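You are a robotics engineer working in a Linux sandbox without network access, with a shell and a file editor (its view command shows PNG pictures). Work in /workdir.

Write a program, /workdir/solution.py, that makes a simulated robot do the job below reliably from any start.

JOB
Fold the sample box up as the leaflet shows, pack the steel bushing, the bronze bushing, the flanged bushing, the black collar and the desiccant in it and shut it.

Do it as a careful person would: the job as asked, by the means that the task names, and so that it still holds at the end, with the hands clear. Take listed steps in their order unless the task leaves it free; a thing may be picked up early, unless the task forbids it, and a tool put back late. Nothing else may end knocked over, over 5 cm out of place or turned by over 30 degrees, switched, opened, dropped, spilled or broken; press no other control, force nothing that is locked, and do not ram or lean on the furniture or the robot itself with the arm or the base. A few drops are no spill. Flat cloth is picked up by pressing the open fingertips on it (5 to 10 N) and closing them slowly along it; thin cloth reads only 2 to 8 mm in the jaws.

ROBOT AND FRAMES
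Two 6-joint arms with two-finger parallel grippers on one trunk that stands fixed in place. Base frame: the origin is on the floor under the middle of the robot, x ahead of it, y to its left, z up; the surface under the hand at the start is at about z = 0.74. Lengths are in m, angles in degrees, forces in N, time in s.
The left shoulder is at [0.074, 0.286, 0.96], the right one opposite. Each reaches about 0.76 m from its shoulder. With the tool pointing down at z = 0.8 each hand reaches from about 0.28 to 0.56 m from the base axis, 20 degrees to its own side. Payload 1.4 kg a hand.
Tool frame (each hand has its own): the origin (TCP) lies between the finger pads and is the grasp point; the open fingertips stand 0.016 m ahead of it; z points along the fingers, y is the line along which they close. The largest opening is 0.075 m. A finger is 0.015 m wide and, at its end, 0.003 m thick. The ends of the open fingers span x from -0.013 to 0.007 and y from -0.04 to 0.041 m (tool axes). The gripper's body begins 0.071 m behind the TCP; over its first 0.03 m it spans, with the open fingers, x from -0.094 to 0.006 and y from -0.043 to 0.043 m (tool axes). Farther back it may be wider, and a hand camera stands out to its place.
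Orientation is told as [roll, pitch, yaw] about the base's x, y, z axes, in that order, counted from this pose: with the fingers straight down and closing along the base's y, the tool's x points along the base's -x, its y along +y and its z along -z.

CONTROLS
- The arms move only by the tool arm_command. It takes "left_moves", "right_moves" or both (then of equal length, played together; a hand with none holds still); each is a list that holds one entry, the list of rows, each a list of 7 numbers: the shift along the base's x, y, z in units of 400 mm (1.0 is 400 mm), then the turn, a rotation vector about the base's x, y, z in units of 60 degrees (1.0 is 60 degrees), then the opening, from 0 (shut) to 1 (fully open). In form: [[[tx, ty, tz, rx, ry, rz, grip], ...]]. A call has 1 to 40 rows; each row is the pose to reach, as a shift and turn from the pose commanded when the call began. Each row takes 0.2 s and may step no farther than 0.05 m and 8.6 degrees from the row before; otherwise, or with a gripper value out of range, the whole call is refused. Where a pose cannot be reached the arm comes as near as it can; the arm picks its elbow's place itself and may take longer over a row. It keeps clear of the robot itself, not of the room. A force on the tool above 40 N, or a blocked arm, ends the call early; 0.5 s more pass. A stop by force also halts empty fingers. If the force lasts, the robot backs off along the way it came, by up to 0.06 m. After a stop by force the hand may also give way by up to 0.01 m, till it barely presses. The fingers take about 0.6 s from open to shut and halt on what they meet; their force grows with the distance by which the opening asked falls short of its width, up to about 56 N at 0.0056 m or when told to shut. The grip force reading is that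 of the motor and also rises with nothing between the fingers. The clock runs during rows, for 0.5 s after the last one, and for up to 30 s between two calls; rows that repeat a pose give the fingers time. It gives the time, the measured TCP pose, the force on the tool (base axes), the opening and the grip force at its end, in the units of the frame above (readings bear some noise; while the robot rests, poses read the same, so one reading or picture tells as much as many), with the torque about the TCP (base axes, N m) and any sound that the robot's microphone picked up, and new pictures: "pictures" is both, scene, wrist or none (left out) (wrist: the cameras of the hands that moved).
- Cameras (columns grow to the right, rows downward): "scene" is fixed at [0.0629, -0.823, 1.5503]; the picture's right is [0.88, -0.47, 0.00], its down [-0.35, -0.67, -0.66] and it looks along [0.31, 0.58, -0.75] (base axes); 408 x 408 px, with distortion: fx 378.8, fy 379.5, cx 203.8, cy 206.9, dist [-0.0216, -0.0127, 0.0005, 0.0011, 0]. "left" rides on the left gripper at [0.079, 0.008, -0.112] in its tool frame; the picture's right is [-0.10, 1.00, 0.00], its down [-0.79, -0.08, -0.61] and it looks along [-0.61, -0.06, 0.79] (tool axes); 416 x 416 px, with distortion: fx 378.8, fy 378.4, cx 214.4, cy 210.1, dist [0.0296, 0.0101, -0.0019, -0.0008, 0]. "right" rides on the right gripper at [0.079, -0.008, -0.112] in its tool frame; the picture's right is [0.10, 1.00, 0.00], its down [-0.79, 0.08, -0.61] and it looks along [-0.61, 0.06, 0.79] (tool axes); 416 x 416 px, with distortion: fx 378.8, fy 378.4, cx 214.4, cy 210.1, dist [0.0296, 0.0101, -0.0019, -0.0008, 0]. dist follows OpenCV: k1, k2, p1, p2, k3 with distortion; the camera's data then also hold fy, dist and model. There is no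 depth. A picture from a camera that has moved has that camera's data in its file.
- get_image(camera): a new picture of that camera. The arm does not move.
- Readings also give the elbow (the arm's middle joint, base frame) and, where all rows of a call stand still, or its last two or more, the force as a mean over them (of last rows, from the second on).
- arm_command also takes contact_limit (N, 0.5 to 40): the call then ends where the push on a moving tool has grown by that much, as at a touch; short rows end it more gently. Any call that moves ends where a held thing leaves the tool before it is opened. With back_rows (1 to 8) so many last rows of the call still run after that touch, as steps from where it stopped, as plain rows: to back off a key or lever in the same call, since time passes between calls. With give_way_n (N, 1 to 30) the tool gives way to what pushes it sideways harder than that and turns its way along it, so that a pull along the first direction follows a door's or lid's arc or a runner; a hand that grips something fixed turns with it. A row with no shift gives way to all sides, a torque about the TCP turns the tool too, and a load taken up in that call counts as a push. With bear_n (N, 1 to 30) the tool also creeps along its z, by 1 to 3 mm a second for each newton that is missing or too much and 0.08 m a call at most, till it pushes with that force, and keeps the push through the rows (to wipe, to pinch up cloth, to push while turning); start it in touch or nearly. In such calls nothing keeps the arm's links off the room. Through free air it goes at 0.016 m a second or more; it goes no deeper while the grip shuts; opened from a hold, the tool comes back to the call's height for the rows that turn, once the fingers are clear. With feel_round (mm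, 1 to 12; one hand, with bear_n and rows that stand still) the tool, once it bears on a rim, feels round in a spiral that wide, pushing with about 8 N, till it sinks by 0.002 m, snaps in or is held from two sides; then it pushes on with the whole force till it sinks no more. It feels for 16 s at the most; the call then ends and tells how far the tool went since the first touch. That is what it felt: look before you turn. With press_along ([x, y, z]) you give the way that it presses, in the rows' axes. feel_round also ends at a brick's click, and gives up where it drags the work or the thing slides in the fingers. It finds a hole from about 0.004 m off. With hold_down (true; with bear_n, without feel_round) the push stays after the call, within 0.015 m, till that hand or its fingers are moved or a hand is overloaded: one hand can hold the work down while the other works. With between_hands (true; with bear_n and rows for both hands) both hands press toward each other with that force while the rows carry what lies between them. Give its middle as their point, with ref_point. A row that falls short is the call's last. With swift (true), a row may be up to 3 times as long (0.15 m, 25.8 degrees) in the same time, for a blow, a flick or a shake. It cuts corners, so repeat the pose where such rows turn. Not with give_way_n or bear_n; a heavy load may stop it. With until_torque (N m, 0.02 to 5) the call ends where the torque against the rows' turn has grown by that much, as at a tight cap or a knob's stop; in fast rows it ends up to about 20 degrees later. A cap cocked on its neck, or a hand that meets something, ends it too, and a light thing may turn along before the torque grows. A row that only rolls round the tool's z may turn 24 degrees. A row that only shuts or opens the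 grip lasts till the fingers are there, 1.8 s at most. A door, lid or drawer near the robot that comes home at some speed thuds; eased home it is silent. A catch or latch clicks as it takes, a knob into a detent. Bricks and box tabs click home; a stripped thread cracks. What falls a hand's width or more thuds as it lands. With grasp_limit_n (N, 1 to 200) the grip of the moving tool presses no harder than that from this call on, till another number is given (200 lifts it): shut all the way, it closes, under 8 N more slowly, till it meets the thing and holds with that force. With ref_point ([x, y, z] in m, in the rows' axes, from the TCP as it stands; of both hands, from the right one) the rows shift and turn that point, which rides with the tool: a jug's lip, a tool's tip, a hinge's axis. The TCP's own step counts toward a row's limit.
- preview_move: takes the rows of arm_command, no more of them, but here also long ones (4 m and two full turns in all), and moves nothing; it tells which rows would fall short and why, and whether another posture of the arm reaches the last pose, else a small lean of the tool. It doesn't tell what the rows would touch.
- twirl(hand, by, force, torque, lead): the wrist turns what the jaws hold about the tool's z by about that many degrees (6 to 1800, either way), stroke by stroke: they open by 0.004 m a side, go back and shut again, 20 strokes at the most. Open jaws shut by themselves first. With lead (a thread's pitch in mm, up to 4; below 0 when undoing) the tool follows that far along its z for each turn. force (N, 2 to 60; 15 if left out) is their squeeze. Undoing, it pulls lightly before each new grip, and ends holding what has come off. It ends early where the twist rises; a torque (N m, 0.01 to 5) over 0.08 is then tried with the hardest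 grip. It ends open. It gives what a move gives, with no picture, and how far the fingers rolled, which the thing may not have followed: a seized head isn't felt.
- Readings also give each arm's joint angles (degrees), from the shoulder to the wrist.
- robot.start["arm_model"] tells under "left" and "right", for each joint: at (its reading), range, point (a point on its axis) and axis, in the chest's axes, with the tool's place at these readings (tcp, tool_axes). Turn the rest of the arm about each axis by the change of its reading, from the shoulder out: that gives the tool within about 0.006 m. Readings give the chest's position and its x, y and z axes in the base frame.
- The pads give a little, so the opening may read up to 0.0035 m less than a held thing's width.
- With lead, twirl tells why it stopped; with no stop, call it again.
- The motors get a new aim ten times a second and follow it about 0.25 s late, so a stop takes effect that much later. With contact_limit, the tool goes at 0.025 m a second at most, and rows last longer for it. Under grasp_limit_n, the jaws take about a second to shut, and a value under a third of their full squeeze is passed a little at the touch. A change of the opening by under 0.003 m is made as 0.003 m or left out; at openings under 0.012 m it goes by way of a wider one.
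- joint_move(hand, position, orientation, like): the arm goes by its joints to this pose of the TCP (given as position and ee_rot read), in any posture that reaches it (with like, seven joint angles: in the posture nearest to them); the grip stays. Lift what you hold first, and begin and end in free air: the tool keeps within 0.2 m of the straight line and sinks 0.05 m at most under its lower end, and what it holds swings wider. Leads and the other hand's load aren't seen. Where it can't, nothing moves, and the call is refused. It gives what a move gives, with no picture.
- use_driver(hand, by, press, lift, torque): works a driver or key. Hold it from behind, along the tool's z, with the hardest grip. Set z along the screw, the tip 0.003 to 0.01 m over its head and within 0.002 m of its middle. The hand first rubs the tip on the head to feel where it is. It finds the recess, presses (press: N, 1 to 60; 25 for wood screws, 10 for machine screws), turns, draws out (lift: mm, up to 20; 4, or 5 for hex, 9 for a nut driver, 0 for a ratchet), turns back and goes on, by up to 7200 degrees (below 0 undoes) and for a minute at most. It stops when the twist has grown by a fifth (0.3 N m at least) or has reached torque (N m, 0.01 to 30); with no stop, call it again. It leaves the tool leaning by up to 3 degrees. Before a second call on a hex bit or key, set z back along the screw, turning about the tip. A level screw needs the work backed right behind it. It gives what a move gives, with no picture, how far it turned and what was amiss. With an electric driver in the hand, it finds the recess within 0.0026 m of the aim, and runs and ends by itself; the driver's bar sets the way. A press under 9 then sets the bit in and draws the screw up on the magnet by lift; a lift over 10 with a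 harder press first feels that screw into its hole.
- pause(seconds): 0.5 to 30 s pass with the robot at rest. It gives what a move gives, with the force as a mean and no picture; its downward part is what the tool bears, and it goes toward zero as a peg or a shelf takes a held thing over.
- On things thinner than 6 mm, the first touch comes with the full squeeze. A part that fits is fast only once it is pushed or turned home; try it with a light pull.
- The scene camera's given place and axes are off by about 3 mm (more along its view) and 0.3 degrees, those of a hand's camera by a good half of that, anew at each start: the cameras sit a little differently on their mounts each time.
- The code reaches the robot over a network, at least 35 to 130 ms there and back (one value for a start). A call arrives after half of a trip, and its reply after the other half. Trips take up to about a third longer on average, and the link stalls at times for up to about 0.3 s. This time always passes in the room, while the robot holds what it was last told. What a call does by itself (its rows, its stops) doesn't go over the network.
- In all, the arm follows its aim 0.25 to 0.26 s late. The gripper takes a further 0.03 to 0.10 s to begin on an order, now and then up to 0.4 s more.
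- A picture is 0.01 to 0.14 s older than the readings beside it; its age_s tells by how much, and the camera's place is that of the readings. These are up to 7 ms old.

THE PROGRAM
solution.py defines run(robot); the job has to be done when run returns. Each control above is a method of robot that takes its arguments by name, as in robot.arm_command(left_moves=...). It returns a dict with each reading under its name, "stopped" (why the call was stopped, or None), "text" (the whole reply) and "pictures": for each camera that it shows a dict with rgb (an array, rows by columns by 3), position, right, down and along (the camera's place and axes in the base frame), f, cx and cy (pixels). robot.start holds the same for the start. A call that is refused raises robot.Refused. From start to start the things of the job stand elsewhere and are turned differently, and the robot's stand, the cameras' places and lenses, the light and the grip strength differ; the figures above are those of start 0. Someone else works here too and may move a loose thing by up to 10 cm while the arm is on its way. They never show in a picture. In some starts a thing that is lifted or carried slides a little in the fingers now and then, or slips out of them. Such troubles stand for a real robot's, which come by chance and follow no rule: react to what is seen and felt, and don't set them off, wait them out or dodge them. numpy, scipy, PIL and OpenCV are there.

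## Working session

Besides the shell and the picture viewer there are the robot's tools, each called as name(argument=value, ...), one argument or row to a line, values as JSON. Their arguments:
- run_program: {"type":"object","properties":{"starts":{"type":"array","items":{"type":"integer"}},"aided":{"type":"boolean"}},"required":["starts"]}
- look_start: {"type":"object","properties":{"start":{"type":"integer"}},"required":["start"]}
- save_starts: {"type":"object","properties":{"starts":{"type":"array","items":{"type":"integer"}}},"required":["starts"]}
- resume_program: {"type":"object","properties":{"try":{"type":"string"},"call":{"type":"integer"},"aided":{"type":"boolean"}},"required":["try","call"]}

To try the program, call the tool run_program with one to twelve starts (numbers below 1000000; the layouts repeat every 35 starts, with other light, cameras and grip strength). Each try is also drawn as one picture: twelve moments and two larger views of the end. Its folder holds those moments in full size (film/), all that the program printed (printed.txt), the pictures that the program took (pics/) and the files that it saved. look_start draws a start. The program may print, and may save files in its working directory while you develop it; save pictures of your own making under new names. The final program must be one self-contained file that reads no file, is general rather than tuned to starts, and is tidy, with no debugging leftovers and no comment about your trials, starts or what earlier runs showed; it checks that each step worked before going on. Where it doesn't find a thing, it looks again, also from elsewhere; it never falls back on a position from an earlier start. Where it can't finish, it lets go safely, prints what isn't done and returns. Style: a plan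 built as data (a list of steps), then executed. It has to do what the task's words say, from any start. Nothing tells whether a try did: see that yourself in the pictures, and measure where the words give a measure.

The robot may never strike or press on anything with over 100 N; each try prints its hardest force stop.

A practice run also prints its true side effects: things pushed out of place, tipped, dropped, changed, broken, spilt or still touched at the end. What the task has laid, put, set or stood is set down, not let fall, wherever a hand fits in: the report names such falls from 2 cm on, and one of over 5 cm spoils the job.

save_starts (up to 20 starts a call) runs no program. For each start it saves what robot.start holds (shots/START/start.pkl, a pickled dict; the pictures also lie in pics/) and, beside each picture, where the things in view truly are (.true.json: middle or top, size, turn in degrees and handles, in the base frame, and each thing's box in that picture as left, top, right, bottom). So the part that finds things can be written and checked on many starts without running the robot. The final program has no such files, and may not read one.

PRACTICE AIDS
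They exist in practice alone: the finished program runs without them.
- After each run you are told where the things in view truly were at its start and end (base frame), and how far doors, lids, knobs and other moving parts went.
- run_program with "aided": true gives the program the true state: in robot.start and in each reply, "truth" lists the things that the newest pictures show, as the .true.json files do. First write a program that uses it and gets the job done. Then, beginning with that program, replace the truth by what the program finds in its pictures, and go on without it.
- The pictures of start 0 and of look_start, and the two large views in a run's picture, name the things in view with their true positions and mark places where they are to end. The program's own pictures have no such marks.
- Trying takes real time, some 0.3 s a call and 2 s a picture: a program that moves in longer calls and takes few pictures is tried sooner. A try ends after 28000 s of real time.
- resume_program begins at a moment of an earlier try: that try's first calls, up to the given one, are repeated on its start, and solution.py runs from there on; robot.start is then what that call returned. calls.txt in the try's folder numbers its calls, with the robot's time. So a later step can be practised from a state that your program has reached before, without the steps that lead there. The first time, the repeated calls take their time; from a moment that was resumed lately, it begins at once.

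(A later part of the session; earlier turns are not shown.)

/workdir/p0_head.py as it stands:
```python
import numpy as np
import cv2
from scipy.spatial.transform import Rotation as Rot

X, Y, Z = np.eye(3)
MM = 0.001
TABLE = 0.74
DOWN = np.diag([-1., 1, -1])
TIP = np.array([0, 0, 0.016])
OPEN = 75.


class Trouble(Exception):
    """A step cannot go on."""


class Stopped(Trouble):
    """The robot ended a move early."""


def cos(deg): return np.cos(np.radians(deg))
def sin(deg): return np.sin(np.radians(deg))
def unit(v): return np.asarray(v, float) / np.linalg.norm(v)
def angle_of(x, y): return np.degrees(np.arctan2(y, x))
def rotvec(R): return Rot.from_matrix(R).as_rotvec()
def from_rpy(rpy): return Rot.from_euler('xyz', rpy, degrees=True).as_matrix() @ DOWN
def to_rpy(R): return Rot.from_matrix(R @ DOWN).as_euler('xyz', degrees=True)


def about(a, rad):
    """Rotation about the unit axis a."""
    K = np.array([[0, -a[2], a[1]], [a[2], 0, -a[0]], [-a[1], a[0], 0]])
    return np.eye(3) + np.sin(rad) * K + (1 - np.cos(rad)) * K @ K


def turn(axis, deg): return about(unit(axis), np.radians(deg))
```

resume_program(
  try="058_start18",
  call=316,
  aided=true,
)

```text
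start 18: the program ran to its end; ended at 776 s after 36 calls; force stops 1, the hardest at 40 N; side effects: ship box is still touched; ship box inner is still touched; picture: runs/060_start18/film.png
truly, at the start (base frame, m): sample box middle [0.44, -0.05, 0.741], turned 172.0 degrees; steel bushing middle [0.452, 0.182, 0.75], turned -140.0 degrees; sample box inside top [0.439, -0.052, 0.743], turned 172.0 degrees; bronze bushing middle [0.378, 0.263, 0.75], turned -98.0 degrees; flanged bushing middle [0.555, 0.176, 0.75], turned 108.0 degrees; black collar middle [0.534, 0.37, 0.748], turned 83.0 degrees; desiccant middle [0.618, 0.286, 0.75], turned -32.0 degrees; sample box right side middle [0.321, -0.034, 0.741], turned to 0.0 degrees (shut 90.0, open 0.0); sample box right front ear middle [0.336, 0.073, 0.741], turned to -0.0 degrees (shut 90.0, open 0.0); sample box right back ear middle [0.306, -0.137, 0.741], turned to 0.0 degrees (shut 90.0, open 0.0); sample box inner wall middle [0.461, 0.107, 0.741], turned to 0.0 degrees (shut 90.0, open 0.0); sample box front wall middle [0.454, 0.054, 0.741], turned to -0.0 degrees (shut 90.0, open 0.0); sample box wall top middle [0.458, 0.081, 0.741], turned to -0.0 degrees (shut 90.0, open 0.0); sample box back wall middle [0.425, -0.154, 0.741], turned to -0.0 degrees (shut 90.0, open 0.0); sample box right lid wing middle [0.302, -0.241, 0.741], turned to 0.0 degrees (shut 90.0, open 0.0); sample box lid middle [0.411, -0.253, 0.741], turned to 0.0 degrees (shut 90.0, open 0.0)
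truly, at the end (base frame, m): sample box middle [0.391, -0.219, 0.741], turned 176.0 degrees; sample box inside top [0.391, -0.22, 0.743], turned 176.0 degrees; flanged bushing middle [0.555, 0.176, 0.75], turned 108.0 degrees; black collar middle [0.534, 0.37, 0.748], turned 83.0 degrees; desiccant middle [0.618, 0.286, 0.75], turned -32.0 degrees; sample box back wall middle [0.384, -0.324, 0.742], turned to 0.1 degrees (shut 90.0, open 0.0); sample box right side middle [0.294, -0.211, 0.765], turned to 87.5 degrees (shut 90.0, open 0.0); sample box right back ear middle [0.314, -0.295, 0.766], turned to 82.7 degrees (shut 90.0, open 0.0); sample box right front ear middle [0.329, -0.135, 0.766], turned to 89.7 degrees (shut 90.0, open 0.0); sample box inner wall middle [0.397, -0.151, 0.775], turned to 128.6 degrees (shut 90.0, open 0.0); sample box front wall middle [0.398, -0.137, 0.765], turned to 90.2 degrees (shut 90.0, open 0.0); sample box wall top middle [0.397, -0.139, 0.792], turned to 22.1 degrees (shut 90.0, open 0.0); sample box left back ear middle [0.457, -0.307, 0.766], turned to 80.0 degrees (shut 90.0, open 0.0); sample box left side middle [0.489, -0.226, 0.765], turned to 87.5 degrees (shut 90.0, open 0.0); sample box lid middle [0.376, -0.423, 0.742], turned to -0.1 degrees (shut 90.0, open 0.0); sample box right lid wing middle [0.267, -0.418, 0.748], turned to 20.6 degrees (shut 90.0, open 0.0)
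truly, parts that move: sample box right side turns from 90 (shut) to 0 (open) degrees: 0 at the start, 0 to 87.5 on the way, 87.5 at the end; sample box right front ear turns from 90 (shut) to 0 (open) degrees: -0 at the start, -0 to 90.5 on the way, 89.7 at the end; sample box right back ear turns from 90 (shut) to 0 (open) degrees: 0 at the start, 0 to 82.9 on the way, 82.7 at the end; sample box inner wall turns from 90 (shut) to 0 (open) degrees: 0 at the start, 0 to 128.6 on the way, 128.6 at the end; sample box front wall turns from 90 (shut) to 0 (open) degrees: -0 at the start, -0 to 90.5 on the way, 90.2 at the end; sample box wall top turns from 90 (shut) to 0 (open) degrees: -0 at the start, -0 to 28.8 on the way, 22.1 at the end; sample box back wall turns from 90 (shut) to 0 (open) degrees: -0 at the start, -0 to 0.3 on the way, 0.1 at the end; sample box right lid wing turns from 90 (shut) to 0 (open) degrees: 0 at the start, 0 to 20.6 on the way, 20.6 at the end
held t712 w0.0 F0,-1,19 |389 -234 -0.5 0| top=5 in=43 ns=84 nfe=81 nbe=83 nw=21 fs=85 ffe=81 fbe=80 fw=4
at [158  19] [156  16] w46 [ 0  0 -3] |389 -234 -0.5 0| fr=0 top=5 in=43 ns=84 fs=85
pinched [135  27] [135  31] w2 [-4  7  2] |389 -233 -0.5 0| fr=1 top=13 in=76 ns=84 fs=85
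top [108  71] [106  76] w2 [-4 12 -1] |389 -233 -0.5 0| fr=56 top=6 in=38 ns=83 fs=84
back [136  50] [137  49] w2 [ 1 -5 -1] |389 -233 -0.5 0| fr=25 top=6 in=45 ns=83 fs=84
free [136  95] [130 100] w30 [-1  0 -1] |389 -233 -0.6 0| fr=25 top=6 in=44 ns=83 fs=84
at [104  43] [104  41] w72 [ 0  1 -4] |389 -233 -0.6 0| fr=25 top=6 in=44 ns=83 fs=84
pushed [76 78] [80 69] w72 [-1  7  3] |389 -233 -0.7 0| fr=75 top=6 in=44 ns=82 fs=84
F4.9 [76 78] [80 70] w72 [2 4 2] |389 -233 -0.7 0| fr=76 top=6 in=44 ns=82 fs=84
F5.6 [76 78] [79 71] w72 [3 4 2] |389 -233 -0.7 0| fr=78 top=6 in=44 ns=81 fs=84
z43 r-72 G15 [81 61] [76 63] w38 [-2  5  3] |389 -233 -0.5 0| fr=87 top=5 in=44 ns=81 fs=84
z43 r-30 G15 [71 53] [48 74] w35 [-4  5  4] |389 -233 -0.5 0| fr=90 top=11 in=63 ns=81 fs=82
z42 r0 G15 [67 44] [52 61] w35 [-4  7  7] |389 -233 -0.5 0| fr=81 top=15 in=91 ns=81 fs=82
z28 r0 G15 [68 30] [45 36] w31 [-2  0 10] |389 -233 -0.5 0| fr=90 top=20 in=121 ns=85 fs=85
z20 r0 G15 [72 22] [49 19] w21 [ 2 -7  5] |389 -233 -0.6 0| fr=90 top=29 in=126 ns=87 fs=87
z18 r0 G15 [79 20] [56 12] w0 [  3 -10   3] |389 -233 -0.6 0| fr=90 top=27 in=127 ns=87 fs=87
z18 r0 G56 [79 20] [56 12] w0 [  3 -10   2] |389 -233 -0.6 0| fr=90 top=27 in=127 ns=87 fs=87
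z18 r0 G56 [79 20] [56  9] w0 [ 3 -9  9] |389 -233 -0.6 0| fr=90 top=25 in=127 ns=87 fs=87
ERR stopped in row 1 (right hand): the force on the tool passed its limit at 40 N (the readings are from after the stop); the commanded pose is now the measured one
```

```bash
cd /workdir && ls && cat mk.sh
```

```text
an1.py
an2.py
an3.py
an4.py
an5.py
camutil.py
dev.py
e1.py
e2.py
e_lock.py
exp1.py
exp2.py
exp3.py
exp4.py
kin.py
lib0.py
mk.sh
mont.py
motion.py
old
p0_head.py
p1_arm.py
p2_box.py
p4_job.py
pics
pre.py
runs
shots
solution.py
start0
t1.py
t2.py
t3.py
t4.py
t5.py
t6.py
t7.py
t8.py
truthutil.py
v
vis0.py
cat p0_head.py p1_arm.py p2_box.py dev.py p4_job.py $1 > solution.py; echo 'run=guard(run)' >> solution.py
```

```bash
cd /workdir && cat p0_head.py p1_arm.py p2_box.py
```

```text
import numpy as np
import cv2
from scipy.spatial.transform import Rotation as Rot

X, Y, Z = np.eye(3)
MM = 0.001
TABLE = 0.74
DOWN = np.diag([-1., 1, -1])
TIP = np.array([0, 0, 0.016])
OPEN = 75.


class Trouble(Exception):
    """A step cannot go on."""


class Stopped(Trouble):
    """The robot ended a move early."""


def cos(deg): return np.cos(np.radians(deg))
def sin(deg): return np.sin(np.radians(deg))
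def unit(v): return np.asarray(v, float) / np.linalg.norm(v)
def angle_of(x, y): return np.degrees(np.arctan2(y, x))
def rotvec(R): return Rot.from_matrix(R).as_rotvec()
def from_rpy(rpy): return Rot.from_euler('xyz', rpy, degrees=True).as_matrix() @ DOWN
def to_rpy(R): return Rot.from_matrix(R @ DOWN).as_euler('xyz', degrees=True)


def about(a, rad):
    """Rotation about the unit axis a."""
    K = np.array([[0, -a[2], a[1]], [a[2], 0, -a[0]], [-a[1], a[0], 0]])
    return np.eye(3) + np.sin(rad) * K + (1 - np.cos(rad)) * K @ K


def turn(axis, deg): return about(unit(axis), np.radians(deg))


# ---------------------------------------------------------------- arms

LAG = np.radians([0.3, 1.4, 0.9, 1.0, 0.9, 0.85])      # friction keeps a joint this far behind its aim
PLAY = np.radians([0.27, 0.06, 0, 0.2, 0.15, 0.3])     # backlash between motor and link
STIFF = np.array([80, 80, 80, 10, 10, 10.])            # N m per radian
MAX_LEAD = 0.09                                        # m; an aim much farther ahead counts as a blocked arm
HULL = MM * np.array([(x, y, z) for x in (-94, 6) for y in (-43, 43) for z in (-87, -117)]
                     + [(x, y, z) for x in (70, 115) for y in (-25, 25) for z in (-110, -160)])


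class Arm:
    """Kinematics of one arm. Poses are those of the point between the fingertips."""
    JOINTS = [0, 1, 3, 4, 5, 6]

    def __init__(self, start, hand):
        model, chest = start['arm_model'][hand], np.array(start['chest position'])
        pick = lambda key: np.array(model[key])[self.JOINTS]
        self.hand = hand
        self.zero, self.range = np.radians(pick('at')), np.radians(pick('range'))
        self.points = pick('point') + chest
        self.axes = np.array([unit(a) for a in pick('axis')])
        self.tcp = np.array(model['tcp']) + chest
        self.tool = Rot.from_matrix(np.array(model['tool_axes']).T).as_matrix()
        self.offset = np.zeros(6)
        self.q, self.side = self.zero.copy(), np.zeros(6)
        self.read(start)
        self.grip = self.width
        self.forget(self.q)

    def forget(self, aim):
        self.aim, self.goal, self.push, self.push_at, self.moment = aim.copy(), None, np.zeros(3), 0., np.zeros(3)

    def chain(self, q):
        """TCP, tool axes, and each joint's point and axis."""
        R, t, points, axes = np.eye(3), np.zeros(3), [], []
        for p, a, d in zip(self.points, self.axes, q - self.zero):
            points.append(R @ p + t)
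            axes.append(R @ a)
            Q = about(a, d)
            t, R = t + R @ (p - Q @ p), R @ Q
        return R @ self.tcp + t, R @ self.tool, np.array(points), np.array(axes)

    def solve(self, tcp, R, q):
        """Joint angles near q for a TCP pose, and what is left of the error."""
        for _ in range(40):
            p, Q, points, axes = self.chain(q)
            e = np.r_[tcp - p, 0.2 * rotvec(R @ Q.T)]
            if np.linalg.norm(e) < 1e-5:
                break
            J = np.vstack([np.cross(axes, p - points).T, 0.2 * axes.T])
            d = np.linalg.solve(J.T @ J + 1e-5 * np.eye(6), J.T @ e)
            q = np.clip(q + d * min(1, 0.4 / np.abs(d).max()), *self.range.T)
        return q, np.linalg.norm(e)

    def read(self, reply):
        get = lambda key: reply[f'{self.hand}_{key}']
        q = self.solve(np.array(get('position')), from_rpy(get('ee_rot')),
                       np.radians(np.array(get('joint angles'))[self.JOINTS]))[0]
        self.side = np.clip(self.side + (q - self.q) / np.radians(0.3), -1, 1)
        self.q, self.width, self.force = q, get('grip_width') / MM, np.array(get('contact_force'))

    def bias(self, q):
        """True minus read joint angles: the offsets and the wrist's sag under its own weight."""
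        p, R, P, A = self.chain(q)
        moment = np.cross(6.9 * (p + R @ [-0.04, 0, -0.10] - P[3]) + 3.9 * (P[5] - P[3]) + 2.2 * (P[4] - P[3]), -Z)
        return self.offset + np.radians(1.0) * (A[3] @ moment) * np.eye(6)[3]

    def true_q(self):
        return self.q + self.bias(self.q) - PLAY * self.side

    def pose(self):
        p, R = self.chain(self.true_q())[:2]
        return p + R @ TIP, R

    def seed(self, p):
        """An elbow-up posture facing p."""
        d = p - self.points[0]
        return np.radians([angle_of(*d[:2]) * self.axes[0][2], 50, 70, 60, 90, 0])

    def reach(self, poses):
        """How many of the poses the arm can pass through, clear of its limits, its mount and the table."""
        q = self.seed(poses[0]['p'])
        for n, w in enumerate(poses):
            q, miss = self.solve(w['p'] - w['R'] @ TIP, w['R'], q)
            read = q - self.offset
            margin = np.minimum(read - self.range[:, 0], self.range[:, 1] - read).min()
            wrist = np.linalg.norm((self.chain(q)[2][3] - self.points[0])[:2])
            low = (w['p'] + HULL @ w['R'].T)[:, 2].min()
            if miss > MM or margin < np.radians(4) or q[2] < np.radians(12) or wrist < 0.215 or low < TABLE + 0.008:
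                return n
        return len(poses)

    def plan(self, way, step, twist):
        """Joint aims for way points. The aims lead by the friction lag and by the give that yields the push asked for."""
        p, R = self.goal or self.pose()
        grip, push, at, moment = self.grip, self.push, self.push_at, self.moment
        q = self.solve(p - R @ TIP, R, self.true_q())[0]
        read, side, rows = q - self.bias(q), self.side.copy(), []
        for w in way:
            p1, R1, grip1 = np.array(w.get('p', p), float), w.get('R', R), w.get('grip', grip)
            push1, at1, moment1 = np.array(w.get('push', push), float), w.get('at', at), np.array(w.get('moment', moment), float)
            d = rotvec(R1 @ R.T)
            n = int(np.ceil(max(w.get('rows', 1), np.linalg.norm(p1 - p) / step, np.degrees(np.linalg.norm(d)) / twist)))
            for f in np.arange(1, n + 1) / n:
                pk, Rk = p + (p1 - p) * f, Rot.from_rotvec(d * f).as_matrix() @ R
                q, miss = self.solve(pk - Rk @ TIP, Rk, q)
                if miss > 2 * MM:
                    raise Trouble(f'the {self.hand} arm does not reach {pk.round(3)}')
                last, read = read, q - self.bias(q)
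                side = np.clip(side + (read - last) / np.radians(0.1), -1, 1)
                points, axes = self.chain(q)[2:]
                torque = np.cross(axes, pk + Rk[:, 1] * (at + (at1 - at) * f) * MM - points) @ (push + (push1 - push) * f)
                give = (torque + axes @ (moment + (moment1 - moment) * f)) / STIFF
                give /= max(1, np.linalg.norm(give @ np.cross(axes, pk - Rk @ TIP - points)) / MAX_LEAD)
                rows.append((read + (LAG + PLAY) * side + give, grip + (grip1 - grip) * f if w.get('ramp') else grip1))
            p, R, grip, push, at, moment = p1, R1, grip1, push1, at1, moment1
        self.goal, self.push, self.push_at, self.moment, self.wanted = (p, R), push, at, moment, read
        return rows

    def trim(self):
        """An aim that takes out what is left between the wanted and the read joint angles."""
        e, lead = self.wanted + PLAY * self.side - self.q, self.aim - self.q
        nudge = np.where(lead * e > 0, self.aim + e, self.q + e + LAG * np.sign(e))
        return [(np.where(np.abs(e) > np.radians(0.12), nudge, self.q + 0.5 * lead), self.grip)]


class Hand:
    """Moves one arm of the robot through way points: dicts of p, R, grip (mm), push (N), at (mm along the jaws), rows."""

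    def __init__(self, job, name):
        self.job, self.robot, self.name = job, job.robot, name
        self.arm = Arm(job.robot.start, name)

    def send(self, rows, **options):
        arm, fine, q0 = self.arm, [], self.arm.aim
        for q, grip in rows:
            q = np.clip(q, arm.range[:, 0] + 0.01, arm.range[:, 1] - 0.01)
            (p0, R0), (p1, R1) = arm.chain(q0)[:2], arm.chain(q)[:2]
            n = int(max(np.linalg.norm(p1 - p0) / 0.045, np.degrees(np.linalg.norm(rotvec(R1 @ R0.T))) / 8)) + 1
            fine += [(q0 + (q - q0) * k / n, grip) for k in range(1, n + 1)]
            q0 = q
        for i in range(0, len(fine), 40):
            p0, R0 = arm.chain(arm.aim)[:2]
            moves = []
            for q, grip in fine[i:i + 40]:
                p, R = arm.chain(q)[:2]
                moves.append([*((p - p0) / 0.4).tolist(), *(np.degrees(rotvec(R @ R0.T)) / 60).tolist(),
                              float(np.clip(grip / OPEN, 0, 1))])
            arm.aim, arm.grip = q, grip
            reply = self.job.take(self.robot.arm_command(**{self.name + '_moves': [moves]}, **options))
            cut = reply['stopped'] or next((reply[k] for k in reply if 'reach' in k), None)
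            if cut:
                arm.forget(arm.q)
                raise Stopped(cut)

    def move(self, *way, settle=0, step=0.03, twist=6, **options):
        self.send(self.arm.plan(way, step, twist), **options)
        for _ in range(settle):
            self.send(self.arm.trim())

    def persist(self, *way, **options):
        """A move in which the card may slide off the fingers without ending it."""
        for _ in range(3):
            try:
                return self.move(*way, **options)
            except Stopped as stop:
                if 'held thing' not in str(stop):
                    raise

    def anchor(self):
        """Makes the commanded pose known again, by a small absolute move."""
        arm = self.arm
        p, R = arm.chain(arm.q)[:2]
        p = p + 5 * MM * Z
        self.job.take(self.robot.joint_move(hand=self.name, position=p.tolist(), orientation=to_rpy(R).tolist()))
        arm.forget(arm.solve(p, R, arm.q)[0])

    def travel(self, w, height=0.085, settle=0):
        """Goes to a way point by the joints, with the fingertips at least so high on the way."""
        arm = self.arm
        p, R = arm.goal or arm.pose()
        if p[2] < TABLE + height - 0.003:
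            self.move(dict(p=[p[0], p[1], TABLE + height], push=[0, 0, 0]))
        over = np.array([*w['p'][:2], max(w['p'][2], TABLE + height)])
        q0, (q1, miss) = arm.true_q(), arm.solve(over - w['R'] @ TIP, w['R'], arm.seed(over))
        if miss > 2 * MM:
            raise Trouble(f'the {self.name} arm does not reach {over.round(3)}')
        way = []
        for f in np.linspace(0, 1, int(np.abs(q1 - q0).max() / 0.25) + 2)[1:]:
            p, R = arm.chain(q0 + (q1 - q0) * f)[:2]
            p = p + R @ TIP
            way.append(dict(p=[p[0], p[1], max(p[2], TABLE + height)], R=R, grip=w.get('grip', arm.grip)))
        self.move(*way, w, step=0.04, twist=7.5, settle=settle)

    def jaws(self, width, force=None):
        """Opens or shuts the fingers where the hand stands, till they rest."""
        options = dict(grasp_limit_n=force) if force else {}
        for _ in range(4):
            before = self.arm.width
            self.send([(self.arm.aim, width)], **options)
            if abs(self.arm.width - before) < 1.5 or abs(self.arm.width - width) < 3.5:
                break

    def wait(self, seconds):
        self.job.take(self.robot.pause(seconds=seconds))


# ---------------------------------------------------------------- the box

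CARD = 3.


def whole(half):
    return half + [(-x, y) for x, y in half[::-1]]


# name: parent, a point of the hinge, the way out from it, outline; in mm on the flat blank, +y toward the front wall
PANELS = {
    'base': (None, None, None, whole([(96.5, -81.6), (96.5, 81.6)])),
    'front': ('base', (0, 81.6), (0, 1), whole([(96.5, 81.6), (96.5, 128.6)])),
    'top': ('front', (0, 128.6), (0, 1), whole([(94, 128.6), (94, 135.4)])),
    'inner': ('top', (0, 135.4), (0, 1),
              whole([(94, 135.4), (91.5, 181.5), (71, 181.5), (68, 185), (38, 185), (35, 181.5)])),
    'back': ('base', (0, -81.6), (0, -1), whole([(96.5, -128.8), (96.5, -81.6)])),
    'lid': ('back', (0, -128.8), (0, -1), whole([(91.9, -281.5), (91.9, -128.8)])),
    'flap': ('lid', (0, -281.5), (0, -1), whole([(75, -320), (88, -281.5)])),
}
for _side, _s in (('near', -1), ('far', 1)):
    for _name, _parent, _hinge, _out, _outline in (
            ('side', 'base', (96.5, 0), (1, 0), [(96.5, -78.2), (143.8, -78.2), (143.8, 78.2), (96.5, 78.2)]),
            ('front ear', _side + ' side', (120.5, 78.2), (0, 1), [(99, 78.2), (142, 78.2), (142, 118), (131, 136.5), (99, 136.5)]),
            ('back ear', _side + ' side', (120.5, -78.2), (0, -1), [(99, -131.5), (131, -131.5), (142, -114), (142, -78.2), (99, -78.2)]),
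            ('wing', 'lid', (91.9, -219), (1, 0), [(91.9, -275), (130, -259), (130, -179), (122, -161), (110, -146), (91.9, -134)])):
        PANELS[f'{_side} {_name}'] = (_parent, (_s * _hinge[0], _hinge[1]), (_s * _out[0], _out[1]),
                                      [(_s * x, y) for x, y in _outline[::_s]])
HINGES = [name for name in PANELS if name != 'base']


class Box:
    """Where the box lies and how far each hinge is folded (degrees)."""

    def __init__(self):
        self.origin, self.yaw = np.array([0, 0, TABLE]), 0.
        self.angle = dict.fromkeys(HINGES, 0.)

    @property
    def R(self):
        return turn(Z, self.yaw)

    def at(self, *p):
        """A point given in mm in the box's axes."""
        return self.origin + self.R @ np.ravel(p) * MM

    def frames(self, **angles):
        """For each panel, the turn and shift that take points of the flat blank (m) to the room."""
        out = {'base': (self.R, self.origin)}
        for name in HINGES:
            parent, hinge, way, _ = PANELS[name]
            R, t = out[parent]
            h = np.array([*hinge, CARD / 2]) * MM
            Q = turn(np.cross([*way, 0], Z), angles.get(name.replace(' ', '_'), self.angle[name]))
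            out[name] = (R @ Q, t + R @ (h - Q @ h))
        return out
```

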